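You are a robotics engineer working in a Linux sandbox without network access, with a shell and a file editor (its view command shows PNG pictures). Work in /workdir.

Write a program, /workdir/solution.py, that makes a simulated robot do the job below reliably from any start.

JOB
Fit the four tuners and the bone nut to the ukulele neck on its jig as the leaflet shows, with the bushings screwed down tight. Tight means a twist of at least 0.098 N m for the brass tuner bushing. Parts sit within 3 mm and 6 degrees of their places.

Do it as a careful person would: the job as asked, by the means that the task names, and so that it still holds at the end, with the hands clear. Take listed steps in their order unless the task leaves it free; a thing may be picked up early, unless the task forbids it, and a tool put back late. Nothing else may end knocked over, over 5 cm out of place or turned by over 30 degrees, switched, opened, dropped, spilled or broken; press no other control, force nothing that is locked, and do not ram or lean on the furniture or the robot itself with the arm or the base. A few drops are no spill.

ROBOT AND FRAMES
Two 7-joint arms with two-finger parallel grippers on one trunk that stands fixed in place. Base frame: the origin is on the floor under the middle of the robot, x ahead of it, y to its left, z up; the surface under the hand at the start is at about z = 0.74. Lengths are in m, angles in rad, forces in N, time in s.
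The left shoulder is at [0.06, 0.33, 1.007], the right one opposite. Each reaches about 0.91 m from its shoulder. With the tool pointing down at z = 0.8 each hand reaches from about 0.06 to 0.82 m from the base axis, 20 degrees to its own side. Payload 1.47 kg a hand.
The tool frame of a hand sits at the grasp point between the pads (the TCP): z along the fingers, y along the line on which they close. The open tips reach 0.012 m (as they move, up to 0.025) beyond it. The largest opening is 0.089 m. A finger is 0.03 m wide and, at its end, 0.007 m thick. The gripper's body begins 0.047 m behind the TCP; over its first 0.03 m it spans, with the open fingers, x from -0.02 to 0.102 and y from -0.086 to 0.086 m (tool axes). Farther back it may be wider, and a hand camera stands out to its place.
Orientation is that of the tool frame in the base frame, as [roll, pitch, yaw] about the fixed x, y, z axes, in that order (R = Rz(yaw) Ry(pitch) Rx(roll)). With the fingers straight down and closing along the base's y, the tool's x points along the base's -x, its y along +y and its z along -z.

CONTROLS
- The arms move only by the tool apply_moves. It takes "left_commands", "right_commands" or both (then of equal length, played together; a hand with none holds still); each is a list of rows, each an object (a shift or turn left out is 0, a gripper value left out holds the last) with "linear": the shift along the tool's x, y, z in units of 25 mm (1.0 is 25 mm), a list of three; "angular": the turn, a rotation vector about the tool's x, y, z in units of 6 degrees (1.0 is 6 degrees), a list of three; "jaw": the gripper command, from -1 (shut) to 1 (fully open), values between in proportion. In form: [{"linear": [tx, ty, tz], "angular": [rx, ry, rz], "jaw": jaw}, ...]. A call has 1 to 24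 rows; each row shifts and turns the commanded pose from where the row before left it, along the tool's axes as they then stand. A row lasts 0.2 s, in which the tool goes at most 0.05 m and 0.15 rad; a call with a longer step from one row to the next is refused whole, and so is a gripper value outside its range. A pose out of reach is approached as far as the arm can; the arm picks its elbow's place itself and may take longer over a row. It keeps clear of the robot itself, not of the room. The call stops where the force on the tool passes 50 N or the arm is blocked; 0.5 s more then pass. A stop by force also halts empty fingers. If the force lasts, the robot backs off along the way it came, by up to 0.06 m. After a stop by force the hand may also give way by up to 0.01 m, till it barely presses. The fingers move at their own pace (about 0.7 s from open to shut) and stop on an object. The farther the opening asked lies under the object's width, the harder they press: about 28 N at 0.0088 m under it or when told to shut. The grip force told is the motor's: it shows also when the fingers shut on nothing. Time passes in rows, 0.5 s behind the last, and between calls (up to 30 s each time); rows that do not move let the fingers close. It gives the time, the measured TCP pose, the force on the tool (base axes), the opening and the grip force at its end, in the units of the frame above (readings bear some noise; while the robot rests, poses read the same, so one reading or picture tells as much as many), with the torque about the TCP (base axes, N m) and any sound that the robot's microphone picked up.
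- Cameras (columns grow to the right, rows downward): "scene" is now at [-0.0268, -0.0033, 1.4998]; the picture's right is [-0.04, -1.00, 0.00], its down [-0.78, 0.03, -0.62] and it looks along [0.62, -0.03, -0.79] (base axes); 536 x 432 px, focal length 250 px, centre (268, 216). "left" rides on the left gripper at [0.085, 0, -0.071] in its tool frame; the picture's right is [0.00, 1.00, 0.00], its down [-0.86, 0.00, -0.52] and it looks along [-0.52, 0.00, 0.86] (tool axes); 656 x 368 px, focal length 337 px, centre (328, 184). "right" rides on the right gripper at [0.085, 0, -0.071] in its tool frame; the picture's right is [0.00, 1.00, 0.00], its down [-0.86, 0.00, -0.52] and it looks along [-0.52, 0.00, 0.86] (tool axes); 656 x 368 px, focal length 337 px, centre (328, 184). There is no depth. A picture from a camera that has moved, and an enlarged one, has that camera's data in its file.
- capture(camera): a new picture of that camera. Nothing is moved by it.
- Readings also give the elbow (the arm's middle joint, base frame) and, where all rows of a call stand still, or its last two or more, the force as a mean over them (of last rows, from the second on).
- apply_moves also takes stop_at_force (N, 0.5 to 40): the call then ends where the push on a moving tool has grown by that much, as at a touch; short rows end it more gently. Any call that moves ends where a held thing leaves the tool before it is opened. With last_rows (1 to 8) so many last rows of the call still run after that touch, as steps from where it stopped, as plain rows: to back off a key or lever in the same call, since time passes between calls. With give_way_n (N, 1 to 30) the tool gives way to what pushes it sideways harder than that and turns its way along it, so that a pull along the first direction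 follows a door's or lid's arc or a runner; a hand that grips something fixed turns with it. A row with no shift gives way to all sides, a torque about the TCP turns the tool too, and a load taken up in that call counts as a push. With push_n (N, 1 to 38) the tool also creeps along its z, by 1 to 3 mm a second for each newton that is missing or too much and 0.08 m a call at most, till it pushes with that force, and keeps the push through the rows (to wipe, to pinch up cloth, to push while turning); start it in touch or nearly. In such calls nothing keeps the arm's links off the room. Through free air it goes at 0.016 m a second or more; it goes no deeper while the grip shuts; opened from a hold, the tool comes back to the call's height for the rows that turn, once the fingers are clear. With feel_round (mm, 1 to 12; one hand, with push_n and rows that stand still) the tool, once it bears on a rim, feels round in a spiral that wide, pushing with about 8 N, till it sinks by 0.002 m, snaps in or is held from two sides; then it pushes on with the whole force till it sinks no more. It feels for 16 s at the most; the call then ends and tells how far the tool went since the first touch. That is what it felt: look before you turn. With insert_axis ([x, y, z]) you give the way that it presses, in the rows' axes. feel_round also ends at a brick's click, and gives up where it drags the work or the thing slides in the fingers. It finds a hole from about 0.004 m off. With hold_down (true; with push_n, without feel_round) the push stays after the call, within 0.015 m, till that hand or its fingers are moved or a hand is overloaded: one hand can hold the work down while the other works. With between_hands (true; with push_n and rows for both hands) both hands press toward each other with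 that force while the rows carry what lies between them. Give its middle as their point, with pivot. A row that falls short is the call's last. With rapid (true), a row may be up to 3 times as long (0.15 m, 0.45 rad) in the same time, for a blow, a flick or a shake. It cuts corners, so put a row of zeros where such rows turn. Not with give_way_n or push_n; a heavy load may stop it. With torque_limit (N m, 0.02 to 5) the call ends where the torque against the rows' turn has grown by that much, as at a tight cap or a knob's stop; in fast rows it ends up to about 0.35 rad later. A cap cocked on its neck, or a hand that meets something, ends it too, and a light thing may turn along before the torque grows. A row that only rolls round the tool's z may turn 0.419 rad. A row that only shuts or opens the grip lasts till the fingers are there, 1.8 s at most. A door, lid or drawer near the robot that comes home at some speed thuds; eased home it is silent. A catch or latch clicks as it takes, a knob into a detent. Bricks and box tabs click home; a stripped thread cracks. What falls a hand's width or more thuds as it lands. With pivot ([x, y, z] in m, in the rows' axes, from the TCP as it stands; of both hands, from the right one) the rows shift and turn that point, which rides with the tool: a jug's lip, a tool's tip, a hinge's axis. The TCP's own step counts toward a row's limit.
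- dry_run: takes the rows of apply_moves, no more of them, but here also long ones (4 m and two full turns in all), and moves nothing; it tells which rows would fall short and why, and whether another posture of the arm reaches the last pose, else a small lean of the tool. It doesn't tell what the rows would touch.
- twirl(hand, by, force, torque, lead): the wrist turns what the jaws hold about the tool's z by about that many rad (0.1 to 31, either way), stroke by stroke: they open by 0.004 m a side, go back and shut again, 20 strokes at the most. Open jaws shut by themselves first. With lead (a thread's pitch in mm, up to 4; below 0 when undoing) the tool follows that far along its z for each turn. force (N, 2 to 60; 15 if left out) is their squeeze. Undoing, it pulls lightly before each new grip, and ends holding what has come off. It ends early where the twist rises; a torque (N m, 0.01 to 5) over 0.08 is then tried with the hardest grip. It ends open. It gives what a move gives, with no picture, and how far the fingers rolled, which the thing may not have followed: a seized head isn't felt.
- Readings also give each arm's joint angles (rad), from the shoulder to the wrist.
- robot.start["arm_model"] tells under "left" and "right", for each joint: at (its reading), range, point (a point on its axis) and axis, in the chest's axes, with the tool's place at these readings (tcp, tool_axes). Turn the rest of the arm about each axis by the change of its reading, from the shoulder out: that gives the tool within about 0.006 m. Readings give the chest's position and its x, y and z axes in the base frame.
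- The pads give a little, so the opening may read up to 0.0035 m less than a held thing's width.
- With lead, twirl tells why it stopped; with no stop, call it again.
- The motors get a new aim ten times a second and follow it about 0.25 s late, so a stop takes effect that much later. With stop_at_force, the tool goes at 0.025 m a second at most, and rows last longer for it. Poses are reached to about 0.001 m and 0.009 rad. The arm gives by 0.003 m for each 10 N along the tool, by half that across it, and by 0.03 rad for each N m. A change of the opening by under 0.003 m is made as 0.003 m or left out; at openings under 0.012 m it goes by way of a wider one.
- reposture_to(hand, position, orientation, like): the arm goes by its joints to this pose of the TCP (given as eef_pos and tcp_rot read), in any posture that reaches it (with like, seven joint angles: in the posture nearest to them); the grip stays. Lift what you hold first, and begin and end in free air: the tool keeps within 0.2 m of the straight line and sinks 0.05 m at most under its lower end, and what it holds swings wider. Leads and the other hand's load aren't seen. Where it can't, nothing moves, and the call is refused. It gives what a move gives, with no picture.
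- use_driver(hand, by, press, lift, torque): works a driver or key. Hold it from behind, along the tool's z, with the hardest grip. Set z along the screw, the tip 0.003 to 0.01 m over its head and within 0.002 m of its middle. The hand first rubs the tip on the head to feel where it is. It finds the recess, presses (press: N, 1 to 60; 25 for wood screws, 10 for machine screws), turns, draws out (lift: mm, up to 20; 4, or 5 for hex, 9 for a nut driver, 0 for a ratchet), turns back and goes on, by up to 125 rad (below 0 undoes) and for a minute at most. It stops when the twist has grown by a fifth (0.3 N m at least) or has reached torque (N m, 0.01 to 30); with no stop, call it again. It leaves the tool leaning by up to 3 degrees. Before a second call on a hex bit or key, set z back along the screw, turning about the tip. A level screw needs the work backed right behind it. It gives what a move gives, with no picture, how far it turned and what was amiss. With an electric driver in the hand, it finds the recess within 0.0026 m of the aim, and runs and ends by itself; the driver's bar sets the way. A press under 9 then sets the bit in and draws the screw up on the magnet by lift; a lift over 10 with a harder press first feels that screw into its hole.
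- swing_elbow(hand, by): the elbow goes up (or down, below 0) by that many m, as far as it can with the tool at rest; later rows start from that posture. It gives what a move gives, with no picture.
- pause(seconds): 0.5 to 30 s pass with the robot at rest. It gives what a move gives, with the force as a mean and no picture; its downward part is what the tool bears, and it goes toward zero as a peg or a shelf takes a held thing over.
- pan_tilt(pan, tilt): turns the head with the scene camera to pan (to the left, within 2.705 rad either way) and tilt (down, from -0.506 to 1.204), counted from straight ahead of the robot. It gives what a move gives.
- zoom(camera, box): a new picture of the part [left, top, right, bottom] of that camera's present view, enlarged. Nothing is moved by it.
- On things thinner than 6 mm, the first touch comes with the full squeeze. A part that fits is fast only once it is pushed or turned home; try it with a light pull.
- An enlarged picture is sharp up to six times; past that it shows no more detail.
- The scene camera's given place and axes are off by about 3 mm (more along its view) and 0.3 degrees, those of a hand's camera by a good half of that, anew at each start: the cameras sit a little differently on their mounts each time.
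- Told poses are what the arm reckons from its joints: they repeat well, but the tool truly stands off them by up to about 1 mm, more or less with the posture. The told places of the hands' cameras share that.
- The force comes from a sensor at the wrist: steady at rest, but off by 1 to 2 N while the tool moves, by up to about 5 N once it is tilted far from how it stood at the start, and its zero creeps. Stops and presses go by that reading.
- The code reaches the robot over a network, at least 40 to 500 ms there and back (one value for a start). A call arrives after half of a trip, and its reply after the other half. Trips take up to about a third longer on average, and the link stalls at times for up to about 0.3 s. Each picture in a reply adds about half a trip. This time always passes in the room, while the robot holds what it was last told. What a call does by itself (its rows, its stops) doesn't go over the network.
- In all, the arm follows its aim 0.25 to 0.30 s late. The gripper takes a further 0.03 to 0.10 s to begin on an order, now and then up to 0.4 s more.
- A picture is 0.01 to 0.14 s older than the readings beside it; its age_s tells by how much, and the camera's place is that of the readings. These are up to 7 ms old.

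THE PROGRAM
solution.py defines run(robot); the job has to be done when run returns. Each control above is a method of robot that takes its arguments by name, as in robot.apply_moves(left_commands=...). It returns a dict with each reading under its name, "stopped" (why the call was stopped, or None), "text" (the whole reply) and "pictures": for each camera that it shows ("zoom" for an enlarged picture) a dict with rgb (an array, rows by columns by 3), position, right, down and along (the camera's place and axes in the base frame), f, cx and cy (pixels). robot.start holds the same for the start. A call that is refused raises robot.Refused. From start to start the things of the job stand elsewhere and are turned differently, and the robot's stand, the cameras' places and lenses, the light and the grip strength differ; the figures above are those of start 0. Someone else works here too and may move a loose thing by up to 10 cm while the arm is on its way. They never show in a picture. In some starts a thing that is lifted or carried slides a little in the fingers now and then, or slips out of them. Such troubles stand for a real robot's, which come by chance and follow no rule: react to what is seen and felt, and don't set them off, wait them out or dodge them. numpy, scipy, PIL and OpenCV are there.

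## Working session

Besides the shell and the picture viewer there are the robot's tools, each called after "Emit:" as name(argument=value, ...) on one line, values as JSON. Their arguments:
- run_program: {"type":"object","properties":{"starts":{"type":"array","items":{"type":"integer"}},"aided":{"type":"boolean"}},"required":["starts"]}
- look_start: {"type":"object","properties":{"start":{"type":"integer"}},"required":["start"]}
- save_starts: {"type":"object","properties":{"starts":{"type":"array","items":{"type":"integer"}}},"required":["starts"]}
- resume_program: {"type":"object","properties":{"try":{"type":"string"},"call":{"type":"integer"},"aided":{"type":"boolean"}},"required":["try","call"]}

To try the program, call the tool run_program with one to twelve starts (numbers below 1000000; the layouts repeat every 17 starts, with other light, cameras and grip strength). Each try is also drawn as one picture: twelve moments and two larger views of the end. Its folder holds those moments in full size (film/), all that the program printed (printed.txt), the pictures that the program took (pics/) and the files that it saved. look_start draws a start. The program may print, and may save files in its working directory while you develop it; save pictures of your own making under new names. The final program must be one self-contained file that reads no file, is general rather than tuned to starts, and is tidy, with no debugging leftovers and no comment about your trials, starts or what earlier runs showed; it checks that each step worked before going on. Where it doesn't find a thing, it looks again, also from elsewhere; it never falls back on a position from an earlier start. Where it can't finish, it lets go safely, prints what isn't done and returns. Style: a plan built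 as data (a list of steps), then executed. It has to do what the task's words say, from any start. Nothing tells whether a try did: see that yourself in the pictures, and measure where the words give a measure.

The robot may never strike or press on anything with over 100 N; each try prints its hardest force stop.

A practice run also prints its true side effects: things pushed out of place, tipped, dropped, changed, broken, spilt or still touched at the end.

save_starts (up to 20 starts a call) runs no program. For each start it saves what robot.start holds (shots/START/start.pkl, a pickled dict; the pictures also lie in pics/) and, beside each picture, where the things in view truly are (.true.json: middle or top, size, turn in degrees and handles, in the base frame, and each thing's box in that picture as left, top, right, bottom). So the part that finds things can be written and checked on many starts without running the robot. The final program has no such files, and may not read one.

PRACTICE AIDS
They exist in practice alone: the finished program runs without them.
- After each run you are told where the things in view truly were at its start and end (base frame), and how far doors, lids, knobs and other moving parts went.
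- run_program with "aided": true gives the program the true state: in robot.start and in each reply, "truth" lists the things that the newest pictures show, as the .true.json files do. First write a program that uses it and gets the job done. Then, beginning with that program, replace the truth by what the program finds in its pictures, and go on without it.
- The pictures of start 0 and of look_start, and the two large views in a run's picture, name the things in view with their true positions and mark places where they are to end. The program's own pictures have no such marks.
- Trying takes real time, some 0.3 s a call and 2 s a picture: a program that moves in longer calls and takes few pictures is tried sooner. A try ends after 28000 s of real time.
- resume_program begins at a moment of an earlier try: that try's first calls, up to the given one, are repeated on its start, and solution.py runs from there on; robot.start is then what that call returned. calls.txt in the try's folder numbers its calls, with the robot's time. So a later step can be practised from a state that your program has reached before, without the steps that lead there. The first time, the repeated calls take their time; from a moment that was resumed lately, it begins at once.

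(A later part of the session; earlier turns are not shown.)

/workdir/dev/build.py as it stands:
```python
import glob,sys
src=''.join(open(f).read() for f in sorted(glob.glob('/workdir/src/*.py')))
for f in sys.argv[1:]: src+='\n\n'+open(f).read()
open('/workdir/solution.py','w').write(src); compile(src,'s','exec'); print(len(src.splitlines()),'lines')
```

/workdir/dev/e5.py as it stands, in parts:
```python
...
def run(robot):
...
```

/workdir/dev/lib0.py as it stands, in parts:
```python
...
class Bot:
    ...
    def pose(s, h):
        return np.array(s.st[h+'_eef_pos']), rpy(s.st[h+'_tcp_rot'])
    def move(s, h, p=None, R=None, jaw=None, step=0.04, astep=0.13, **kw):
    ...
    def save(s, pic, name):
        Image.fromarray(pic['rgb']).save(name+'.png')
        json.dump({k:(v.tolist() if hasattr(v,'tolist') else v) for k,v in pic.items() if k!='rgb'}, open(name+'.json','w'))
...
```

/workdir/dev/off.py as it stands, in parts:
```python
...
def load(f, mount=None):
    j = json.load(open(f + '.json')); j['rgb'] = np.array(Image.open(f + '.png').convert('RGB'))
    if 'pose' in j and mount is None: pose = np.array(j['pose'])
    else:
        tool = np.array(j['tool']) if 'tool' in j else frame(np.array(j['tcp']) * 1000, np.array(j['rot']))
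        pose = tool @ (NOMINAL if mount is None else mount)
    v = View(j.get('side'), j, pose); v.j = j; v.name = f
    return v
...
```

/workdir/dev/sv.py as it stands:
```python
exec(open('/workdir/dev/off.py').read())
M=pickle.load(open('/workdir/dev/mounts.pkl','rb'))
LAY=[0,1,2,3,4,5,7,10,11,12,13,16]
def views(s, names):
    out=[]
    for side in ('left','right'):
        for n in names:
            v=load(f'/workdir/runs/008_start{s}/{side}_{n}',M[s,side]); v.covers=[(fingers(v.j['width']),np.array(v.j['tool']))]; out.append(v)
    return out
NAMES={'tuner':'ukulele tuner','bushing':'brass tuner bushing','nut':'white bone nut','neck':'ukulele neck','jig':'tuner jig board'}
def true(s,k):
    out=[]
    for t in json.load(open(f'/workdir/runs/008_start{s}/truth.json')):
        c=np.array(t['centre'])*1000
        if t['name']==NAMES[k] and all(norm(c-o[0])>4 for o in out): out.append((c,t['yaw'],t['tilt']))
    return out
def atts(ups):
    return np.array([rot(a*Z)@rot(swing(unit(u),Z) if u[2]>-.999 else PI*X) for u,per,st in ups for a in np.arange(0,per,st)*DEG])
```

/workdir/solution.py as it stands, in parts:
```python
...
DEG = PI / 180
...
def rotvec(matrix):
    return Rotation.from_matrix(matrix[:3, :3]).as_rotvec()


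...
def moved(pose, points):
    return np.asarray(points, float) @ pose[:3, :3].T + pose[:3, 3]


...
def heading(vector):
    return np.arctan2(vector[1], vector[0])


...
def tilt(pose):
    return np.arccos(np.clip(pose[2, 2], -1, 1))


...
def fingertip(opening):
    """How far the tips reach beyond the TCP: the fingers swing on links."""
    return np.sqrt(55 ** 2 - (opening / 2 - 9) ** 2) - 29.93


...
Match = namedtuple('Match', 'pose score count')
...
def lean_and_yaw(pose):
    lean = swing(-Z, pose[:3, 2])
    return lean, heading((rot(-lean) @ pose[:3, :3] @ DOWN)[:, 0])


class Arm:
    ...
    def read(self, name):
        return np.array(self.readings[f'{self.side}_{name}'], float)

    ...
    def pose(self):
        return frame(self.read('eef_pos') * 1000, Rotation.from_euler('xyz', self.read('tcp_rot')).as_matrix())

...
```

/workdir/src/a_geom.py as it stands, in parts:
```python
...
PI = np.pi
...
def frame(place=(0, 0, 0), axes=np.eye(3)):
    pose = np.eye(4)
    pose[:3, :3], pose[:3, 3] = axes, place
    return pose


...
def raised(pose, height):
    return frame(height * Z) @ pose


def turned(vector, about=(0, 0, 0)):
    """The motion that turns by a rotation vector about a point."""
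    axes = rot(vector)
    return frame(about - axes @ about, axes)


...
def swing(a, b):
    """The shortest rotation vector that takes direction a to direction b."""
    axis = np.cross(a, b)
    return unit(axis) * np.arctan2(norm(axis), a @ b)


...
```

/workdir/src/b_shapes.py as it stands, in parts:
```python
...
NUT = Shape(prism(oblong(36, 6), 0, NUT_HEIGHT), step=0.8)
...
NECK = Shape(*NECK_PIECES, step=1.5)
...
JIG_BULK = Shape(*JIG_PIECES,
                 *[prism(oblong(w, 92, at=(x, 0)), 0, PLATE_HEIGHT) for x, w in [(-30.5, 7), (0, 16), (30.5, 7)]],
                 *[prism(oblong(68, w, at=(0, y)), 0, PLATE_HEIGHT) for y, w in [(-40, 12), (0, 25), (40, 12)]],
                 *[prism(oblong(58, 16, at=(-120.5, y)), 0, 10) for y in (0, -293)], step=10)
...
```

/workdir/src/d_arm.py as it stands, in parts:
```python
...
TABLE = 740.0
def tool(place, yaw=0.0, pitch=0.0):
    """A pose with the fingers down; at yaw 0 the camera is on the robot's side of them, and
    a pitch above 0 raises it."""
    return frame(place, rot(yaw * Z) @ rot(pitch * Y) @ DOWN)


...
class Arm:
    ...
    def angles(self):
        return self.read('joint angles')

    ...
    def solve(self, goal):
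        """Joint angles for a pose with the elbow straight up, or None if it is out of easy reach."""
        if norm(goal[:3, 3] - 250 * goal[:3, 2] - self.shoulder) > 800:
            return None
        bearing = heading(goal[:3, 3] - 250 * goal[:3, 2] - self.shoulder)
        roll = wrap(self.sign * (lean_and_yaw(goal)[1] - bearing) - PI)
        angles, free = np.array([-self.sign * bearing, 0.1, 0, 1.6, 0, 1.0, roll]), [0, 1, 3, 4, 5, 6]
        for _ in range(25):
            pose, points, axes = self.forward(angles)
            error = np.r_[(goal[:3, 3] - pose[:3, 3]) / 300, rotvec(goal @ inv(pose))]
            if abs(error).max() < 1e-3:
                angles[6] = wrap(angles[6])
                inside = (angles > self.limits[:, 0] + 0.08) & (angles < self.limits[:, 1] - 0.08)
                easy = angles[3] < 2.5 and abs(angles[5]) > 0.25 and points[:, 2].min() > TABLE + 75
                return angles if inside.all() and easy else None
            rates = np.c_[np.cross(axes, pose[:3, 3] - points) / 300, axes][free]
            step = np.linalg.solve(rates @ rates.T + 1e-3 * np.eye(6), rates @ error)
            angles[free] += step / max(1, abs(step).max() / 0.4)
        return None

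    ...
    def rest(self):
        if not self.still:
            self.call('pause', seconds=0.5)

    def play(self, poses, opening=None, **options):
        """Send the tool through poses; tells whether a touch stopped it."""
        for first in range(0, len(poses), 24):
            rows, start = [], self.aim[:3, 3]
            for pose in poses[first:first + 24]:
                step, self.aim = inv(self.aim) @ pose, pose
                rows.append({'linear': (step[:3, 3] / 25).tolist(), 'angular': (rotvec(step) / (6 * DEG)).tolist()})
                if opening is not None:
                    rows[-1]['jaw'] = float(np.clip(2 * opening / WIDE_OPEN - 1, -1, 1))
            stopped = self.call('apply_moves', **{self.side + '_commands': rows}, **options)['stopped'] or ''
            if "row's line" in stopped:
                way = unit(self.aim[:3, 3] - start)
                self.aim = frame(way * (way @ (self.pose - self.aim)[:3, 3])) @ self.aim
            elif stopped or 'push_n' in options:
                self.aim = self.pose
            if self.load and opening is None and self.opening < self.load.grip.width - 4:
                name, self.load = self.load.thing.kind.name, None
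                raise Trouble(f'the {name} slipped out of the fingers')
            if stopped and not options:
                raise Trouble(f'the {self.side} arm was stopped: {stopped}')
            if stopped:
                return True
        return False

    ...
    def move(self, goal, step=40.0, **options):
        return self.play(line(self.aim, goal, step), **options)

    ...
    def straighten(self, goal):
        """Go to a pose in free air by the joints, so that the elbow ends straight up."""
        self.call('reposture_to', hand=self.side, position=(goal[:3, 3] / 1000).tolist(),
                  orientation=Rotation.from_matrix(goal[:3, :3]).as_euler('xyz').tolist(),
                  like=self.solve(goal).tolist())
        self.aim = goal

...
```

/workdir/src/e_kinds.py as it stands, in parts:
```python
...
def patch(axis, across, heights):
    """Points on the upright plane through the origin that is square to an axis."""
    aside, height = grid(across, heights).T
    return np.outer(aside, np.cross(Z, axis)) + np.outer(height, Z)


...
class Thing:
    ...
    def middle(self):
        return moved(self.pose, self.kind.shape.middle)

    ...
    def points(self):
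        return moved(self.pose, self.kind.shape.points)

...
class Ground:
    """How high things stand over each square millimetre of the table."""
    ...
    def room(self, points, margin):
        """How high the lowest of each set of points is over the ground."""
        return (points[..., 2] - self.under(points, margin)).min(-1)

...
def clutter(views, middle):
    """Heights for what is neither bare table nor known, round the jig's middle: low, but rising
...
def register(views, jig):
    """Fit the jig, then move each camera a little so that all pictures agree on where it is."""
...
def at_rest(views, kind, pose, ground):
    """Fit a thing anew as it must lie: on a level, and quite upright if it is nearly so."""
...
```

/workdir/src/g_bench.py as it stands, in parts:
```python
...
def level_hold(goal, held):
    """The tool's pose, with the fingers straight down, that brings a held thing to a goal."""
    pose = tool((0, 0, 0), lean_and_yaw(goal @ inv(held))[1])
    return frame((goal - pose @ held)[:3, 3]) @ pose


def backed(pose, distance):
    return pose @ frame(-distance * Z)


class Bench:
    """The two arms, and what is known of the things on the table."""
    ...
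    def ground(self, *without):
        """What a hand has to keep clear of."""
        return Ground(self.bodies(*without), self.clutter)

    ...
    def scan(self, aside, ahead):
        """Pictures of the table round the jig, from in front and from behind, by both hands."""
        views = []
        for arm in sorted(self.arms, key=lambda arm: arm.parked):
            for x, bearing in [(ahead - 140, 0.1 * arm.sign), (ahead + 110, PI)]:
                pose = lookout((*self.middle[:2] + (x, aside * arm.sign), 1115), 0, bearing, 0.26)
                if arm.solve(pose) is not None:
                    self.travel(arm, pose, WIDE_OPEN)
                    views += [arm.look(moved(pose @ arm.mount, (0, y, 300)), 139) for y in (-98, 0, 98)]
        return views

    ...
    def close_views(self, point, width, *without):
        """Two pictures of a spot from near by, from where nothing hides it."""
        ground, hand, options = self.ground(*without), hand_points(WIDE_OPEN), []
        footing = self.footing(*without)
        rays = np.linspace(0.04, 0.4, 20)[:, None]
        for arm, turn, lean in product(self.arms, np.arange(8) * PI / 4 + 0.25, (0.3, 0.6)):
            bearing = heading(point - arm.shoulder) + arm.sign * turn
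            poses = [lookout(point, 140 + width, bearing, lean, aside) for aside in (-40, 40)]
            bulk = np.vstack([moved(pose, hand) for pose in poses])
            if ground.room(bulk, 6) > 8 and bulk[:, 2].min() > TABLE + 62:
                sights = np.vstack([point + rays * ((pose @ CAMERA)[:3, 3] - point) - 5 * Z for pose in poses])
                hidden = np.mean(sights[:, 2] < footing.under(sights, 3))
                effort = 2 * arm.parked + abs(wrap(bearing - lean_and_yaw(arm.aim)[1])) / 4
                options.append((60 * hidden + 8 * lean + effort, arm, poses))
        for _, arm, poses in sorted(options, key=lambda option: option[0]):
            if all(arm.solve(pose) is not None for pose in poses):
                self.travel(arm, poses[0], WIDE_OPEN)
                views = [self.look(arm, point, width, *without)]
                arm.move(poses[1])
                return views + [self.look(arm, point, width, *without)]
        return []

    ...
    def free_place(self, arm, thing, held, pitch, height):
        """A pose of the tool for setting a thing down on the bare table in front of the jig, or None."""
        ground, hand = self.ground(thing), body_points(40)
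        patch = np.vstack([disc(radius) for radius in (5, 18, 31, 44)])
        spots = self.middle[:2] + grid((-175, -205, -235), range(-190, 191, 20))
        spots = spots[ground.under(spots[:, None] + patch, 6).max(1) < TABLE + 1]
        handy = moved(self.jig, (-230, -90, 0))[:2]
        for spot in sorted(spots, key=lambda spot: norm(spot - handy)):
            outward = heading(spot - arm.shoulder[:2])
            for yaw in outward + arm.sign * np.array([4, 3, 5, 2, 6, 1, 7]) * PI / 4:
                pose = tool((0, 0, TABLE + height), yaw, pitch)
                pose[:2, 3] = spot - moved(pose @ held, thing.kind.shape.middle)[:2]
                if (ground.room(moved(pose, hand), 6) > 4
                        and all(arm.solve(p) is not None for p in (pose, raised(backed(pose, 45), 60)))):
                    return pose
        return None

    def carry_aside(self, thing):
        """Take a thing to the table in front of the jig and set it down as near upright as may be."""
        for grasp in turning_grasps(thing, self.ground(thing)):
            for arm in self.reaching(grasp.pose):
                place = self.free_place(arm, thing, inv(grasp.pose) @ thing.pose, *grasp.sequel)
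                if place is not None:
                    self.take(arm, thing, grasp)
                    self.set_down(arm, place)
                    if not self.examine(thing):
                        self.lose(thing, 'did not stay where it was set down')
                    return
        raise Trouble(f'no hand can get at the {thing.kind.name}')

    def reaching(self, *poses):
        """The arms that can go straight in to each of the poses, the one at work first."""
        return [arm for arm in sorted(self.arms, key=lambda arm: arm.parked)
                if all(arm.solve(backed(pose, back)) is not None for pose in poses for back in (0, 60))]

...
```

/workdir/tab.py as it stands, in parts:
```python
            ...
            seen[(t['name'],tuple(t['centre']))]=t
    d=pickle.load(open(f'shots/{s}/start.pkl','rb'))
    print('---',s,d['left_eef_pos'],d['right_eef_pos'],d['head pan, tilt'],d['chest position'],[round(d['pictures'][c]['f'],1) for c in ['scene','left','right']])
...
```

```bash
cd /workdir; cat > dev/dbg.py <<'E'
import json, sys, time
from PIL import Image
np.set_printoptions(suppress=True, precision=2, linewidth=170)
def six(T): return str(np.r_[T[:3, 3].round(1), (rotvec(T) / DEG).round(1)].tolist()).replace(' ', '')
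def where(T): return f"{T[:3,3].round(1)} yaw {heading(T[:3,0])/DEG:.0f} tilt {tilt(T)/DEG:.0f}"
N = {'pic': 0, 'call': 0, 't0': time.time(), 'clock': 0}
LOG = open('log.txt', 'w', buffering=1)
def log(*a): print(*a, file=LOG)
_look, _call, _fit, _attempt, _take, _examine, _lower = Arm.look, Arm.call, fit, attempt, Bench.take, Bench.examine, Job.lower
def look(self, point, width, *a, **k):
    v = _look(self, point, width, *a, **k); N['pic'] += 1; N['call'] += 1
    v.name = f"p{N['pic']:03d}"
    Image.fromarray(v.rgb).save(v.name + '.png', compress_level=1)
    json.dump(dict(pose=v.pose.tolist(), tool=self.pose.tolist(), f=v.focal, cx=v.centre[0] + .5, cy=v.centre[1] + .5, width=self.opening, side=self.side), open(v.name + '.json', 'w'))
    log('      pic', v.name)
    return v
def call(self, name, **k):
    r = _call(self, name, **k); N['call'] += 1; N['clock'] = r.get('clock')
    opts = {a: b for a, b in k.items() if 'commands' not in a and a not in ('like', 'position', 'orientation', 'seconds', 'hand')}
    e = self.pose[:3, 3] - self.aim[:3, 3]; ln, yw = lean_and_yaw(self.pose)
    log(f"{'   !' if r['stopped'] or opts else '      '}#{N['call']} {self.side[0]} {name[:5]} {opts or ''} at {self.pose[:3,3].round(1)} yaw {yw/DEG:.0f} lean {norm(ln)/DEG:.0f} e {e.round(1)} w {self.opening:.1f} F {self.read('force').round(1)}", r['stopped'] or '')
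    if name == 'twirl' or 'feel_round' in opts: log('   !  ', {a: b for a, b in r.items() if not a.startswith(('left', 'right', 'chest', 'head', 'text', 'pict', 'truth', 'stopped'))}, self.read('torque'))
    elif r.get('sound') or r.get('sounds'): log('   ! sound', r.get('sound') or r.get('sounds'))
    return r
def fit(sights, guess, *a, **k):
    m = _fit(sights, guess, *a, **k); f = sys._getframe(1)
    if f.f_code.co_name == 'fit_level': f = f.f_back
    name = f.f_code.co_name
    if name not in ('detect', 'register', '<genexpr>', '<listcomp>'):
        log(f"    fit {name} {','.join(getattr(v, 'name', '') for v, _ in sights[:2])} {m.score:.2f} n{m.count} d{six(inv(guess) @ m.pose)} -> {where(m.pose)}")
    return m
def attempt(robot, name, action, *a):
    log(f"STEP {name} (real {time.time()-N['t0']:.0f}s, clock {N['clock']})")
    def act(*a):
        try: action(*a)
        except Exception as e: log('  TROUBLE', repr(e)); raise
    return _attempt(robot, name, act, *a)
def take(self, arm, thing, grasp):
    H = inv(grasp.pose) @ thing.pose; c = moved(H, grasp.grip.patch.mean(0))
    log(f"  take {thing.kind.name} {where(thing.pose)} by {arm.side} cost {grasp.cost:.1f} w {grasp.grip.width} o {grasp.opening} lean {norm(lean_and_yaw(grasp.pose)[0])/DEG:.0f} off {c[0]:.0f} bite {fingertip(grasp.grip.width)-c[2]:.1f} then {grasp.sequel}")
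    return _take(self, arm, thing, grasp)
def examine(self, thing):
    before = thing.middle; r = _examine(self, thing)
    log(f"  examine {thing.kind.name} {before.round()} -> {r} {thing.middle.round(1)} yaw {heading(thing.pose[:3,0])/DEG:.0f} tilt {tilt(thing.pose)/DEG:.0f}")
    return r
def lower(self, arm, goal, *a):
    r = _lower(self, arm, goal, *a); log(f"  lower {r:.1f} {six(inv(goal) @ arm.pose @ arm.load.held)}"); return r
_gauge, _detect = Job.gauge, detect
def gauge(self, *a):
    r = _gauge(self, *a); log(f"  gauge {r:.2f}"); return r
def detect(views, kind, *a):
    t = time.process_time(); r = _detect(views, kind, *a)
    log(f"    detect {kind.name} {time.process_time()-t:.1f}s", [round(m.score, 2) for m in r[:6]]); return r
Arm.look, Arm.call, Bench.take, Bench.examine, Job.lower, Job.gauge = look, call, take, examine, lower, gauge
E
python3 dev/build.py dev/dbg.py; python3 -m pyflakes solution.py 2>&1 | head
```

```text
1780 lines
python3.13: No module named pyflakes
```

Emit:
run_program(starts=[19])

```text
start 19: the program crashed; ended at 32 s after 24 calls; force stops 0; side effects: none; picture: runs/014_start19/film.png
truly, at the start (base frame, m): ukulele tuner middle [0.558, 0.074, 0.778], turned -180.0 degrees; ukulele tuner middle [0.403, 0.004, 0.76], turned 76.0 degrees; ukulele tuner middle [0.573, -0.086, 0.778], turned -145.0 degrees; ukulele tuner middle [0.606, 0.077, 0.778], turned -16.0 degrees; ukulele neck middle [0.495, 0.013, 0.777], turned -90.0 degrees; white bone nut middle [0.698, 0.073, 0.745], turned -166.0 degrees; brass tuner bushing middle [0.63, -0.108, 0.764], turned 28.0 degrees; brass tuner bushing middle [0.61, -0.03, 0.764], turned 58.0 degrees; brass tuner bushing middle [0.673, -0.123, 0.764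], turned -7.0 degrees; brass tuner bushing middle [0.596, -0.179, 0.764], turned 105.0 degrees; brass baseplate middle [0.5, -0.302, 0.747], turned -90.0 degrees; wound coil middle [0.585, -0.292, 0.746], turned -90.0 degrees; wound coil middle [0.643, -0.292, 0.746], turned -90.0 degrees; cream pickup cover middle [0.72, -0.297, 0.752], turned -90.0 degrees; tuner jig board middle [0.575, 0.012, 0.755], turned -90.0 degrees; polishing cloth middle [0.544, 0.33, 0.76], its own corners [[0.553, 0.29, 0.741], [0.618, 0.35, 0.741], [0.565, 0.271, 0.765], [0.422, 0.364, 0.741]], 22% lying open
truly, at the end (base frame, m): ukulele tuner middle [0.558, 0.074, 0.778], turned -180.0 degrees; ukulele tuner middle [0.403, 0.004, 0.76], turned 76.0 degrees; ukulele tuner middle [0.573, -0.086, 0.778], turned -145.0 degrees; ukulele tuner middle [0.606, 0.077, 0.778], turned -16.0 degrees; ukulele neck middle [0.495, 0.013, 0.777], turned -90.0 degrees; white bone nut middle [0.698, 0.073, 0.745], turned -166.0 degrees; brass tuner bushing middle [0.63, -0.108, 0.764], turned 28.0 degrees; brass tuner bushing middle [0.61, -0.03, 0.764], turned 58.0 degrees; brass tuner bushing middle [0.673, -0.123, 0.764], turned -7.0 degrees; brass tuner bushing middle [0.596, -0.179, 0.764], turned 105.0 degrees; brass baseplate middle [0.5, -0.302, 0.747], turned -90.0 degrees; polishing cloth middle [0.544, 0.33, 0.76], its own corners [[0.553, 0.29, 0.741], [0.618, 0.35, 0.741], [0.565, 0.271, 0.765], [0.422, 0.364, 0.741]], 22% lying open; wound coil middle [0.585, -0.292, 0.746], turned -90.0 degrees; tuner jig board middle [0.575, 0.012, 0.755], turned -90.0 degrees; wound coil middle [0.643, -0.292, 0.746], turned -90.0 degrees
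Traceback (most recent call last):
  File "solution.py", line 1720, in run
    if not attempt(robot, step.name, step.action, job, *step.arguments):
           ~~~~~~~^^^^^^^^^^^^^^^^^^^^^^^^^^^^^^^^^^^^^^^^^^^^^^^^^^^^^
  File "solution.py", line 1763, in attempt
    return _attempt(robot, name, act, *a)
  File "solution.py", line 1705, in attempt
    action(*arguments)
    ~~~~~~^^^^^^^^^^^^
  File "solution.py", line 1761, in act
    try: action(*a)
         ~~~~~~^^^^
  File "solution.py", line 1220, in survey
    self.find_jig()
    ~~~~~~~~~~~~~^^
  File "solution.py", line 1197, in find_jig
    plates = detect(views, PLATE_KIND, flat, np.array([600, 50, BOARD]), np.array([300, 450]), 8)
  File "solution.py", line 1778, in detect
    t = time.process_time(); r = _detect(views, kind, *a)
                                 ~~~~~~~^^^^^^^^^^^^^^^^^
  File "solution.py", line 896, in detect
    best = max([m.score for m in matches if shape.distance(moved(inv(m.pose), [centre]))[0] < 2], default=0)
                                            ~~~~~~~~~~~~~~^^^^^^^^^^^^^^^^^^^^^^^^^^^^^^
  File "solution.py", line 217, in distance
    return np.min([(points @ p[:, :3].T + p[:, 3]).max(1) for p in self.bodies], axis=0)
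           ~~~~~~^^^^^^^^^^^^^^^^^^^^^^^^^^^^^^^^^^^^^^^^^^^^^^^^^^^^^^^^^^^^^^^^^^^^^^^
ValueError: zero-size array to reduction operation minimum which has no identity
```

```bash
cd /workdir; python3 - <<'E'
p='src/b_shapes.py'; s=open(p).read()
s=s.replace("""        return np.min([(points @ p[:, :3].T + p[:, 3]).max(1) for p in self.bodies], axis=0)""",
"""        return np.min([np.full(len(points), np.inf)]
                      + [(points @ p[:, :3].T + p[:, 3]).max(1) for p in self.bodies], axis=0)""")
open(p,'w').write(s)
E
cat > dev/k0.py <<'E'
exec(open('/workdir/dev/sv.py').read())
for s in map(int,sys.argv[1:]):
    V=views(s,[f's{i}' for i in range(6)]); c=true(s,'jig')[0][0]
    J=register(V,frame(c+(40,135.5,3))).pose; Nk=J@frame((-119.8,0,10))
    for v in V: v.covers+=[(JIG_BULK,J),(NECK,Nk)]
    h=clutter(V,c); out=[('neck',Nk)]
    g2=Ground([(JIG_BULK,J),(NECK,Nk)],np.where(h>TABLE+26,h,TABLE).astype(np.float32))
    for k,K in (('tuner',TUNER_KIND),('bushing',BUSHING_KIND),('nut',NUT_KIND)):
        ms=detect(V,K,g2,c,np.array([260,280]),80)
        for tc,yaw,tl in true(s,k):
            m=[m for m in ms if norm(moved(m.pose,K.shape.middle)-tc)<3.5 and abs(abs(tilt(m.pose)/DEG-90)-abs(tl-90))<15]
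            if not m: print(s,k,'miss',tc,tl); continue
            out.append((k,at_rest([v for v in V if v.shows(tc)],K,m[0].pose,g2)))
            print(s,k,tl,round(tilt(out[-1][1])/DEG),(moved(out[-1][1],K.shape.middle)-tc).round(1)) if tl else 0
    pickle.dump((J,h,out),open(f'dev/lay{s}.pkl','wb'))
E
cat > dev/k1.py <<'E'
"""kinematic mock: python3 dev/k1.py layouts..  (V=1 for detail)"""
exec(open('/workdir/dev/off.py').read())
import os; V=os.environ.get('V')
KS=dict(tuner=TUNER_KIND,bushing=BUSHING_KIND,nut=NUT_KIND,neck=NECK_KIND)
class R:
    class Refused(Exception): pass
def put(arm,pose):
    rd=arm.readings; rd[arm.side+'_eef_pos']=pose[:3,3]/1000; rd[arm.side+'_tcp_rot']=Rotation.from_matrix(pose[:3,:3]).as_euler('xyz')
    a=arm.solve(pose)
    if a is not None: rd[arm.side+'_joint angles']=a
S={}
def call(self,name,**k):
    S['calls']+=1; self.parked,self.still=False,name=='pause'
    if name=='apply_moves':
        rows=k[self.side+'_commands']
        for r in rows:
            assert norm(r['linear'])*25<50 and norm(r['angular'])*6*DEG<.15,r
        put(self,self.aim)
        if 'jaw' in rows[-1]: self.readings[self.side+'_grip_width']=(S['w'] if rows[-1]['jaw']<-.99 else (rows[-1]['jaw']+1)*44.5)/1000
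    if name=='reposture_to': put(self,frame(np.multiply(k['position'],1000),Rotation.from_euler('xyz',k['orientation']).as_matrix()))
    return {'stopped':'torque' if name=='twirl' else None}
class FV:
    def __init__(s): s.covers=[]
    def shows(s,*a): return True
def look(self,*a): S['pics']+=1; self.rest(); return FV()
Arm.call,Arm.look,Arm.calibrate=call,look,lambda s:True
def fit(sights,guess,*a,**k): return Match(guess,.8,100)
def survey(self):
    if self.jig is None:
        self.jig,self.clutter,ts=S['lay']; self.things=[Thing(KS[k],p) for k,p in ts]
        n=len(self.scan(135,0)); print('scan',n,end=' ')
        for t in self.things:
            if not self.close_views(t.middle,min(2*t.kind.shape.radius+30,140),t): print('NOVIEW',t.kind.name,t.middle.round())
    self.surveyed=True
def examine(self,t):
    self.close_views(t.middle,min(2*t.kind.shape.radius+30,140),t)
    up=t.pose[2,:3]; st=min(t.kind.stances,key=lambda s:np.arccos(min(1,s.up@up))/max(s.basin,.01)); c=t.middle
    t.pose=turned(swing(t.pose[:3,:3]@st.up,Z),c)@t.pose; t.pose=raised(t.pose,TABLE-t.points[:,2].min())
    if t.kind is NUT_KIND and tilt(t.pose)>2: t.pose=t.pose@turned(PI*X,NUT.middle)
    return True
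_take,_sd=Bench.take,Bench.set_down
def take(self,arm,t,g):
    S['w']=g.grip.width; H=inv(g.pose)@t.pose; c=moved(H,g.grip.patch.mean(0))
    if V or g.sequel is not None and (tilt(t.pose)>.1 or g.cost>8) or g.sequel is None and g.cost>6: print(f"\n   {arm.side[0]} {t.kind.name} {t.middle.round()} tilt {tilt(t.pose)/DEG:.0f} cost {g.cost:.1f} w {g.grip.width} o {g.opening} lean {norm(lean_and_yaw(g.pose)[0])/DEG:.0f} off {c[0]:.0f} bite {fingertip(g.grip.width)-c[2]:.1f} then {None if g.sequel is None else round(g.sequel[0]/DEG)}",end='')
    S['takes']+=1; _take(self,arm,t,g)
def set_down(self,arm,p):
    if V: print(' ->',p[:3,3].round(),round(lean_and_yaw(p)[1]/DEG),arm.solve(p).round(1),end='')
    _sd(self,arm,p)
def lower(self,arm,goal,*a): arm.move(level_hold(goal,arm.load.held)); return 0
Job.survey=survey; PLAN[1]=PLAN[1]._replace(action=survey); Bench.examine,Bench.take,Bench.set_down,Job.lower=examine,take,set_down,lower
for s in map(int,sys.argv[1:]):
    r=R(); r.start=pickle.load(open(f'shots/{s}/start.pkl','rb')); S.update(calls=0,pics=0,takes=0,lay=pickle.load(open(f'dev/lay{s}.pkl','rb'))); t=time.time()
    print('---',s,end=' '); run(r); print('   ',S['calls'],'calls',S['pics'],'pics',S['takes'],'takes',round(time.time()-t),'s')
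E
(python3 dev/k0.py 0 1 2 3 4 5 > /tmp/a.txt 2>&1 & python3 dev/k0.py 7 10 11 12 13 16 > /tmp/b.txt 2>&1; wait); cat /tmp/a.txt /tmp/b.txt; V=1 python3 dev/k1.py 1
```

```text
0 tuner 90 88 [-0.5 -1.2  1. ]
1 bushing 180 176 [-0.7  0.   0.2]
4 bushing 104 102 [-0.2 -0.8  0.1]
4 bushing 96 99 [-0.1  0.1  0.2]
5 bushing 96 94 [-1.5 -0.   0.3]
5 nut 55 54 [-1.3 -0.4 -0.2]
7 tuner 90 90 [ 0.  -1.2  0.4]
7 nut 33 33 [-0.4 -0.7 -0.7]
10 nut 38 38 [-1.1 -0.9  0.3]
12 tuner 90 89 [-0.3 -0.3  0.7]
12 bushing 180 178 [-0.1  0.4 -0.1]
13 tuner 90 88 [-0.3  0.2  0.6]
13 nut 90 89 [0.3 0.3 0.1]
16 bushing 180 178 [-0.2  0.6 -0.1]
--- 1 scan 12 
   r bushing [602.  40. 764.] tilt 0 cost 2.2 w 12 o 20 lean 0 off -0 bite 2.5 then 0 -> [399. 162. 771.] -125 [ 1.   0.7  0.   1.7 -0.   0.8  0. ]
   r bushing [602. 118. 764.] tilt 0 cost 2.2 w 12 o 20 lean 0 off -0 bite 2.5 then 0 -> [399. 222. 771.] -122 [ 1.   0.8  0.   1.4 -0.   0.9  0. ]
   l tuner [557.  99. 778.] tilt 0 cost 3.9 w 20 o 28 lean 0 off -0 bite 0.3 then None
   l tuner [683.  46. 778.] tilt 0 cost 8.2 w 20 o 25 lean 0 off 2 bite 0.3 then None
   l tuner [422.  75. 760.] tilt 0 cost 3.9 w 20 o 28 lean 0 off -0 bite 0.3 then None
   l tuner [419.  16. 760.] tilt 0 cost 3.9 w 20 o 28 lean 0 off -0 bite 0.2 then None
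   l neck [495. 236. 777.] tilt 0 cost 0.0 w 38.4 o 46 lean 0 off 0 bite 10.0 then None
   r bushing [399. 222. 746.] tilt 0 cost 2.2 w 12 o 20 lean 0 off 0 bite 2.5 then 0 -> [399. 102. 771.] -128 [ 0.9  0.5  0.   1.9 -0.   0.7  0. ]
   l bushing [399. 102. 746.] tilt 0 cost 3.2 w 12 o 20 lean 0 off 0 bite 2.5 then None
   r bushing [399. 162. 746.] tilt 0 cost 2.2 w 12 o 20 lean 0 off -0 bite 2.5 then 0 -> [399. 162. 771.] -125 [ 1.   0.7  0.   1.7 -0.   0.8  0. ]
   r bushing [399. 162. 746.] tilt 0 cost 2.2 w 12 o 20 lean 0 off -0 bite 2.5 then 0 -> [399. 162. 771.] -125 [ 1.   0.7  0.   1.7 -0.   0.8  0. ]
   r bushing [399. 162. 746.] tilt 0 cost 2.2 w 12 o 20 lean 0 off 0 bite 2.5 then 0 -> [399. 162. 771.] -125 [ 1.   0.7  0.   1.7 -0.   0.8  0. ]
   r bushing [399. 162. 746.] tilt 0 cost 2.2 w 12 o 20 lean 0 off 0 bite 2.5 then 0 -> [399. 162. 771.] -125 [ 1.   0.7  0.   1.7 -0.   0.8  0. ]
   r bushing [399. 162. 746.] tilt 0 cost 2.2 w 12 o 20 lean 0 off -0 bite 2.5 then 0 -> [399. 162. 771.] -125 [ 1.   0.7  0.   1.7 -0.   0.8  0. ]
   r bushing [399. 162. 746.] tilt 0 cost 2.2 w 12 o 20 lean 0 off 0 bite 2.5 then 0 -> [399. 162. 771.] -125 [ 1.   0.7  0.   1.7 -0.   0.8  0. ]put bushing 2 on its post: the bushing could not be taken upright

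   r bushing [399. 162. 746.] tilt 0 cost 2.2 w 12 o 20 lean 0 off 0 bite 2.5 then 0 -> [399. 162. 771.] -125 [ 1.   0.7  0.   1.7 -0.   0.8  0. ]
   r bushing [399. 162. 746.] tilt 0 cost 2.2 w 12 o 20 lean 0 off -0 bite 2.5 then 0 -> [399. 162. 771.] -125 [ 1.   0.7  0.   1.7 -0.   0.8  0. ]
   r bushing [399. 162. 746.] tilt 0 cost 2.2 w 12 o 20 lean 0 off -0 bite 2.5 then 0 -> [399. 162. 771.] -125 [ 1.   0.7  0.   1.7 -0.   0.8  0. ]
   r bushing [399. 162. 746.] tilt 0 cost 2.2 w 12 o 20 lean 0 off -0 bite 2.5 then 0 -> [399. 162. 771.] -125 [ 1.   0.7  0.   1.7 -0.   0.8  0. ]
   r bushing [399. 162. 746.] tilt 0 cost 2.2 w 12 o 20 lean 0 off 0 bite 2.5 then 0 -> [399. 162. 771.] -125 [ 1.   0.7  0.   1.7 -0.   0.8  0. ]
   r bushing [399. 162. 746.] tilt 0 cost 2.2 w 12 o 20 lean 0 off -0 bite 2.5 then 0 -> [399. 162. 771.] -125 [ 1.   0.7  0.   1.7 -0.   0.8  0. ]put bushing 2 on its post: the bushing could not be taken upright

   r bushing [399. 162. 746.] tilt 0 cost 2.2 w 12 o 20 lean 0 off 0 bite 2.5 then 0 -> [399. 162. 771.] -125 [ 1.   0.7  0.   1.7 -0.   0.8  0. ]
   r bushing [399. 162. 746.] tilt 0 cost 2.2 w 12 o 20 lean 0 off -0 bite 2.5 then 0 -> [399. 162. 771.] -125 [ 1.   0.7  0.   1.7 -0.   0.8  0. ]
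   r bushing [399. 162. 746.] tilt 0 cost 2.2 w 12 o 20 lean 0 off 0 bite 2.5 then 0 -> [399. 162. 771.] -125 [ 1.   0.7  0.   1.7 -0.   0.8  0. ]
   r bushing [399. 162. 746.] tilt 0 cost 2.2 w 12 o 20 lean 0 off -0 bite 2.5 then 0 -> [399. 162. 771.] -125 [ 1.   0.7  0.   1.7 -0.   0.8  0. ]
   r bushing [399. 162. 746.] tilt 0 cost 2.2 w 12 o 20 lean 0 off 0 bite 2.5 then 0 -> [399. 162. 771.] -125 [ 1.   0.7  0.   1.7 -0.   0.8  0. ]
   r bushing [399. 162. 746.] tilt 0 cost 2.2 w 12 o 20 lean 0 off -0 bite 2.5 then 0 -> [399. 162. 771.] -125 [ 1.   0.7  0.   1.7 -0.   0.8  0. ]put bushing 2 on its post: the bushing could not be taken upright

   r bushing [399. 162. 746.] tilt 0 cost 2.2 w 12 o 20 lean 0 off 0 bite 2.5 then 0 -> [399. 162. 771.] -125 [ 1.   0.7  0.   1.7 -0.   0.8  0. ]
   r bushing [399. 162. 746.] tilt 0 cost 2.2 w 12 o 20 lean 0 off -0 bite 2.5 then 0 -> [399. 162. 771.] -125 [ 1.   0.7  0.   1.7 -0.   0.8  0. ]
   r bushing [399. 162. 746.] tilt 0 cost 2.2 w 12 o 20 lean 0 off 0 bite 2.5 then 0 -> [399. 162. 771.] -125 [ 1.   0.7  0.   1.7 -0.   0.8  0. ]
   r bushing [399. 162. 746.] tilt 0 cost 2.2 w 12 o 20 lean 0 off -0 bite 2.5 then 0 -> [399. 162. 771.] -125 [ 1.   0.7  0.   1.7 -0.   0.8  0. ]
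   r bushing [399. 162. 746.] tilt 0 cost 2.2 w 12 o 20 lean 0 off 0 bite 2.5 then 0 -> [399. 162. 771.] -125 [ 1.   0.7  0.   1.7 -0.   0.8  0. ]
   r bushing [399. 162. 746.] tilt 0 cost 2.2 w 12 o 20 lean 0 off -0 bite 2.5 then 0 -> [399. 162. 771.] -125 [ 1.   0.7  0.   1.7 -0.   0.8  0. ]put bushing 2 on its post: the bushing could not be taken upright

   r bushing [399. 162. 746.] tilt 0 cost 2.2 w 12 o 20 lean 0 off 0 bite 2.5 then 0 -> [399. 162. 771.] -125 [ 1.   0.7  0.   1.7 -0.   0.8  0. ]
   r bushing [399. 162. 746.] tilt 0 cost 2.2 w 12 o 20 lean 0 off -0 bite 2.5 then 0 -> [399. 162. 771.] -125 [ 1.   0.7  0.   1.7 -0.   0.8  0. ]
   r bushing [399. 162. 746.] tilt 0 cost 2.2 w 12 o 20 lean 0 off 0 bite 2.5 then 0 -> [399. 162. 771.] -125 [ 1.   0.7  0.   1.7 -0.   0.8  0. ]
   r bushing [399. 162. 746.] tilt 0 cost 2.2 w 12 o 20 lean 0 off -0 bite 2.5 then 0 -> [399. 162. 771.] -125 [ 1.   0.7  0.   1.7 -0.   0.8  0. ]
   r bushing [399. 162. 746.] tilt 0 cost 2.2 w 12 o 20 lean 0 off 0 bite 2.5 then 0 -> [399. 162. 771.] -125 [ 1.   0.7  0.   1.7 -0.   0.8  0. ]
   r bushing [399. 162. 746.] tilt 0 cost 2.2 w 12 o 20 lean 0 off -0 bite 2.5 then 0 -> [399. 162. 771.] -125 [ 1.   0.7  0.   1.7 -0.   0.8  0. ]put bushing 2 on its post: the bushing could not be taken upright

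   r bushing [399. 162. 746.] tilt 0 cost 2.2 w 12 o 20 lean 0 off 0 bite 2.5 then 0 -> [399. 162. 771.] -125 [ 1.   0.7  0.   1.7 -0.   0.8  0. ]
   r bushing [399. 162. 746.] tilt 0 cost 2.2 w 12 o 20 lean 0 off -0 bite 2.5 then 0 -> [399. 162. 771.] -125 [ 1.   0.7  0.   1.7 -0.   0.8  0. ]
   r bushing [399. 162. 746.] tilt 0 cost 2.2 w 12 o 20 lean 0 off 0 bite 2.5 then 0 -> [399. 162. 771.] -125 [ 1.   0.7  0.   1.7 -0.   0.8  0. ]
   r bushing [399. 162. 746.] tilt 0 cost 2.2 w 12 o 20 lean 0 off -0 bite 2.5 then 0 -> [399. 162. 771.] -125 [ 1.   0.7  0.   1.7 -0.   0.8  0. ]
   r bushing [399. 162. 746.] tilt 0 cost 2.2 w 12 o 20 lean 0 off 0 bite 2.5 then 0 -> [399. 162. 771.] -125 [ 1.   0.7  0.   1.7 -0.   0.8  0. ]
   r bushing [399. 162. 746.] tilt 0 cost 2.2 w 12 o 20 lean 0 off -0 bite 2.5 then 0 -> [399. 162. 771.] -125 [ 1.   0.7  0.   1.7 -0.   0.8  0. ]put bushing 2 on its post: the bushing could not be taken upright
Not done: put bushing 2 on its post; screw bushing 2 tight; put bushing 3 on its post; screw bushing 3 tight; put bushing 4 on its post; screw bushing 4 tight; stand the nut in its slot; look the work over
    891 calls 173 pics 45 takes 144 s
```

```bash
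cd /workdir; cat > dev/k2.py <<'E'
exec(open('/workdir/dev/off.py').read())
class R: pass
r=R(); r.start=pickle.load(open('shots/1/start.pkl','rb')); a=Arm(r,'left',dict(r.start)); print(a.limits.T.round(2))
import inspect
src=open('src/d_arm.py').read().replace("return angles if inside.all() and easy else None","return angles, inside.all(), easy, points[:,2].min()")
exec(src); a=Arm(r,'left',dict(r.start))
np.set_printoptions(precision=2,suppress=True)
for p in [(399,222,771),(399,222,831),(399,162,771),(399,162,831),(340,330,771),(340,330,900),(399,102,831)]:
    print(p,a.solve(tool(p,PI)))
for p in [(399,100,763),(399,-50,763),(470,0,763)]:
  for k in range(8):
    yaw=heading(np.array(p)-a.shoulder)+k*PI/4; print(p,k,a.solve(tool(p,yaw,70*DEG)))
E
python3 dev/k2.py | cut -c1-170 | sed 's/np.True_/T/g;s/np.False_/F/g;s/np.float64//;s/array//'
```

```text
[[-3.05 -2.02 -3.05 -0.05 -3.05 -1.66 -3.05]
 [ 3.05  2.06  3.05  3.16  3.05  3.11  3.05]]
(399, 222, 771) (([ 0.31,  0.05,  0.  ,  2.66, -0.  ,  0.43,  0.31]), T, F, (920.805424609799))
(399, 222, 831) (([ 0.31, -0.14,  0.  ,  2.63, -0.  ,  0.65,  0.31]), T, F, (980.7993901920124))
(399, 162, 771) (([ 0.46,  0.11,  0.  ,  2.58, -0.  ,  0.45,  0.46]), T, F, (920.800934020963))
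(399, 162, 831) (([ 0.46, -0.07,  0.  ,  2.56, -0.  ,  0.65,  0.46]), T, F, (980.7996187599736))
(340, 330, 771) (([ 0.  , -0.17,  0.  ,  2.92, -0.  ,  0.39,  0.  ]), T, F, (920.7987388322572))
(340, 330, 900) (([ 0.  , -0.6 ,  0.  ,  2.78, -0.  ,  0.96,  0.  ]), T, F, (1006.9999999999999))
(399, 102, 831) (([ 0.59,  0.02,  0.  ,  2.45, -0.  ,  0.67,  0.59]), T, T, (980.7210911833266))
(399, 100, 763) 0 (([ 0.6 ,  1.22,  0.  ,  0.98, -0.  ,  2.16,  3.14]), F, F, (814.2167084027363))
(399, 100, 763) 1 (([ 0.3 ,  1.01,  0.  ,  1.39,  0.48,  1.88, -2.81]), T, F, (814.2177840972289))
(399, 100, 763) 2 (([ 0.1 ,  0.7 ,  0.  ,  2.04,  0.99,  1.43, -2.78]), T, F, (814.2536123310398))
(399, 100, 763) 3 (([ 0.1 ,  0.45,  0.  ,  2.57,  1.82,  1.19, -3.02]), F, F, (814.2105280116434))
(399, 100, 763) 4 (([ 0.6 ,  1.07,  0.  ,  2.68,  0.  , -1.82,  0.  ]), F, F, (776.1899390599627))
(399, 100, 763) 5 (([ 1.09,  0.45,  0.  ,  2.57, -1.82,  1.19,  3.02]), F, F, (814.2105242219886))
(399, 100, 763) 6 (([ 1.09,  0.7 ,  0.  ,  2.04, -0.99,  1.43,  2.78]), T, F, (814.2535668673619))
(399, 100, 763) 7 (([ 0.89,  1.01,  0.  ,  1.39, -0.48,  1.88,  2.81]), T, F, (814.2177873519021))
(399, -50, 763) 0 None
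(399, -50, 763) 1 None
(399, -50, 763) 2 (([ 0.42,  0.89,  0.  ,  1.66,  1.04,  1.5 , -2.61]), T, F, (814.265230899887))
(399, -50, 763) 3 (([ 0.48,  0.58,  0.  ,  2.29,  1.89,  1.12, -2.86]), T, F, (814.2117289847588))
(399, -50, 763) 4 (([ 0.84,  0.98,  0.  ,  2.44,  0.  , -1.5 , -0.  ]), T, F, (776.2158544950496))
(399, -50, 763) 5 (([ 1.2 ,  0.58,  0.  ,  2.29, -1.88,  1.12,  2.86]), T, F, (814.2117182647171))
(399, -50, 763) 6 (([ 1.26,  0.89,  0.  ,  1.66, -1.04,  1.5 ,  2.61]), T, F, (814.2652626328997))
(399, -50, 763) 7 None
(470, 0, 763) 0 None
(470, 0, 763) 1 None
(470, 0, 763) 2 (([ 0.27,  0.93,  0.  ,  1.59,  1.04,  1.51, -2.57]), T, F, (814.2704216077944))
(470, 0, 763) 3 (([ 0.33,  0.6 ,  0.  ,  2.23,  1.89,  1.11, -2.83]), T, F, (814.2115759517013))
(470, 0, 763) 4 (([ 0.68,  0.98,  0.  ,  2.4 ,  0.  , -1.46, -0.  ]), T, F, (776.0798859592958))
(470, 0, 763) 5 (([ 1.02,  0.6 ,  0.  ,  2.23, -1.89,  1.11,  2.83]), T, F, (814.2115677881449))
(470, 0, 763) 6 (([ 1.09,  0.93,  0.  ,  1.59, -1.04,  1.51,  2.57]), T, F, (814.2704712873513))
(470, 0, 763) 7 None
```

```bash
cd /workdir; python3 - <<'E'
p='src/d_arm.py'; s=open(p).read()
s=s.replace("easy = angles[3] < 2.5 and abs(angles[5]) > 0.25 and points[:, 2].min() > TABLE + 75","easy = angles[3] < 2.8 and angles[5] > 0.25 and points[:6, 2].min() > TABLE + 85")
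open(p,'w').write(s)
p='src/g_bench.py'; s=open(p).read()
old=s[s.index("            outward = heading(spot - arm.shoulder[:2])"):s.index("    def carry_aside")]
new='''            options = []
            for yaw in heading(spot - arm.shoulder[:2]) + np.arange(1, 8) * PI / 4:
                pose = tool((0, 0, TABLE + height), yaw, pitch)
                pose[:2, 3] = spot - moved(pose @ held, thing.kind.shape.middle)[:2]
                if ground.room(moved(pose, hand), 6) > 4 and arm in self.reaching(pose, raised(pose, 70)):
                    options.append(pose)
            if options:
                return min(options, key=lambda pose: abs(arm.solve(pose)[6]))
        return None

'''
s=s.replace(old,new)
s=s.replace('''the one at work first."""
        return [arm for arm in sorted(self.arms, key=lambda arm: arm.parked)
                if all(arm.solve(backed(pose, back)) is not None for pose in poses for back in (0, 60))]''','''the handiest first."""
        arms = sorted(self.arms, key=lambda arm: norm(poses[0][:3, 3] - arm.shoulder) + 80 * arm.parked)
        return (arm for arm in arms
                if all(arm.solve(backed(pose, back)) is not None for pose in poses for back in (0, 60)))''')
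s=s.replace("arm in self.reaching(pose, raised(pose, 70)):","arm.reaches(pose, raised(pose, 70)):")
s=s.replace('''        return (arm for arm in arms
                if all(arm.solve(backed(pose, back)) is not None for pose in poses for back in (0, 60)))''','''        return (arm for arm in arms if arm.reaches(*poses, *(backed(pose, 60) for pose in poses)))''')
s=s.replace("if all(arm.solve(pose) is not None for pose in poses):","if arm.reaches(*poses):")
s=s.replace("if arm.solve(pose) is not None:\n                    self.travel","if arm.reaches(pose):\n                    self.travel")
open(p,'w').write(s)
p='src/d_arm.py'; s=open(p).read()
s=s.replace("    def call(self, name",'''    def reaches(self, *poses):
        return all(self.solve(pose) is not None for pose in poses)

    def call(self, name''')
open(p,'w').write(s)
E
sed -i 's/^for s in map/TRIES=1\nfor s in map/' dev/k1.py
(python3 dev/k1.py 0 1 2 3 4 5 > /tmp/a.txt 2>&1 & python3 dev/k1.py 7 10 11 12 13 16 > /tmp/b.txt 2>&1; wait); cat /tmp/a.txt /tmp/b.txt | cut -c1-200 | uniq
```

```text
Still running in the background as job /tmp/bash_jobs.1000/b1a963eefcd7 (pid 3637).
```

```bash
sleep 20; cat /tmp/a.txt /tmp/b.txt | cut -c1-200 | uniq; nproc; uptime; ps aux --sort=-%cpu | head -4 | cut -c1-150
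```

```text
/workdir/dev/k1.py:37: RuntimeWarning: invalid value encountered in arccos
  up=t.pose[2,:3]; st=min(t.kind.stances,key=lambda s:np.arccos(min(1,s.up@up))/max(s.basin,.01)); c=t.middle
/workdir/dev/k1.py:37: RuntimeWarning: invalid value encountered in arccos
  up=t.pose[2,:3]; st=min(t.kind.stances,key=lambda s:np.arccos(min(1,s.up@up))/max(s.basin,.01)); c=t.middle
2
 03:05:30 up  3:05,  0 users,  load average: 3.81, 3.39, 2.23
USER       PID %CPU %MEM    VSZ   RSS TTY      STAT START   TIME COMMAND
```

```bash
cd /workdir; kill -- -$(cat /tmp/bash_jobs.1000/b1a963eefcd7/pid); sed -i 's/np.arccos(min(1,s.up@up))/np.arccos(np.clip(s.up@up,-1,1))/' dev/k1.py; timeout -s INT 200 python3 -u -m cProfile -o /tmp/prof dev/k1.py 1 2>&1 | tail -22 | cut -c1-160; python3 -c "
import pstats; pstats.Stats('/tmp/prof').sort_stats('cumtime').print_stats(22)" | tail -26 | cut -c1-150
```

```text
--- 1 scan 12 
   l tuner [683.  46. 778.] tilt 0 cost 8.2 w 20 o 25 lean 0 off 2 bite 0.3 then None
   r bushing [ 655. -115.  746.] tilt 176 cost 81.2 w 15 o 23 lean 10 off -8 bite 1.7 then 60
   r bushing [399. 162. 747.] tilt 98 cost 35.2 w 15 o 23 lean 0 off -12 bite 4.8 then 50
   r bushing [399. 162. 747.] tilt 50 cost 5.8 w 15 o 23 lean 0 off -12 bite 3.3 then 50stand the nut in its slot: the nut could not be taken upright
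Not done: stand the nut in its slot; look the work over
    506 calls 110 pics 21 takes 65 s

   ncalls  tottime  percall  cumtime  percall filename:lineno(function)
    414/1    0.007    0.000   66.121   66.121 {built-in method builtins.exec}
        1    0.000    0.000   66.121   66.121 dev/k1.py:1(<module>)
        1    0.000    0.000   65.316   65.316 /workdir/src/h_job.py:290(run)
       19    0.000    0.000   65.276    3.436 /workdir/src/h_job.py:280(attempt)
       12    0.023    0.002   42.346    3.529 /workdir/src/g_bench.py:303(carry_aside)
       10    0.001    0.000   41.364    4.136 /workdir/src/g_bench.py:321(fetch)
      249    0.206    0.001   38.003    0.153 /workdir/src/e_kinds.py:138(__init__)
     2559   32.945    0.013   37.484    0.015 /workdir/src/e_kinds.py:148(add)
      217    0.002    0.000   33.078    0.152 /workdir/src/g_bench.py:45(ground)
        4    0.006    0.001   26.704    6.676 /workdir/src/h_job.py:155(start_bushing)
       92    0.010    0.000   17.503    0.190 /workdir/src/g_bench.py:74(fly)
       32    0.052    0.002   17.481    0.546 /workdir/src/g_bench.py:205(close_views)
       82    0.012    0.000   17.395    0.212 /workdir/src/g_bench.py:67(travel)
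       49    2.835    0.058   16.429    0.335 /workdir/src/f_grasp.py:73(grasps)
       12    0.001    0.000   14.590    1.216 /workdir/src/f_grasp.py:122(turning_grasps)
        1    0.000    0.000   13.014   13.014 /workdir/src/h_job.py:220(fit_nut)
       61    0.070    0.001   11.949    0.196 /workdir/src/g_bench.py:285(free_place)
    49690    1.560    0.000   10.435    0.000 /workdir/src/e_kinds.py:159(under)
    48675    0.488    0.000   10.321    0.000 /workdir/src/e_kinds.py:165(room)
        1    0.000    0.000    7.806    7.806 /workdir/src/h_job.py:105(clear_jig)
        1    0.024    0.024    7.035    7.035 dev/k1.py:28(survey)
       12    0.024    0.002    6.633    0.553 dev/k1.py:35(examine)
```

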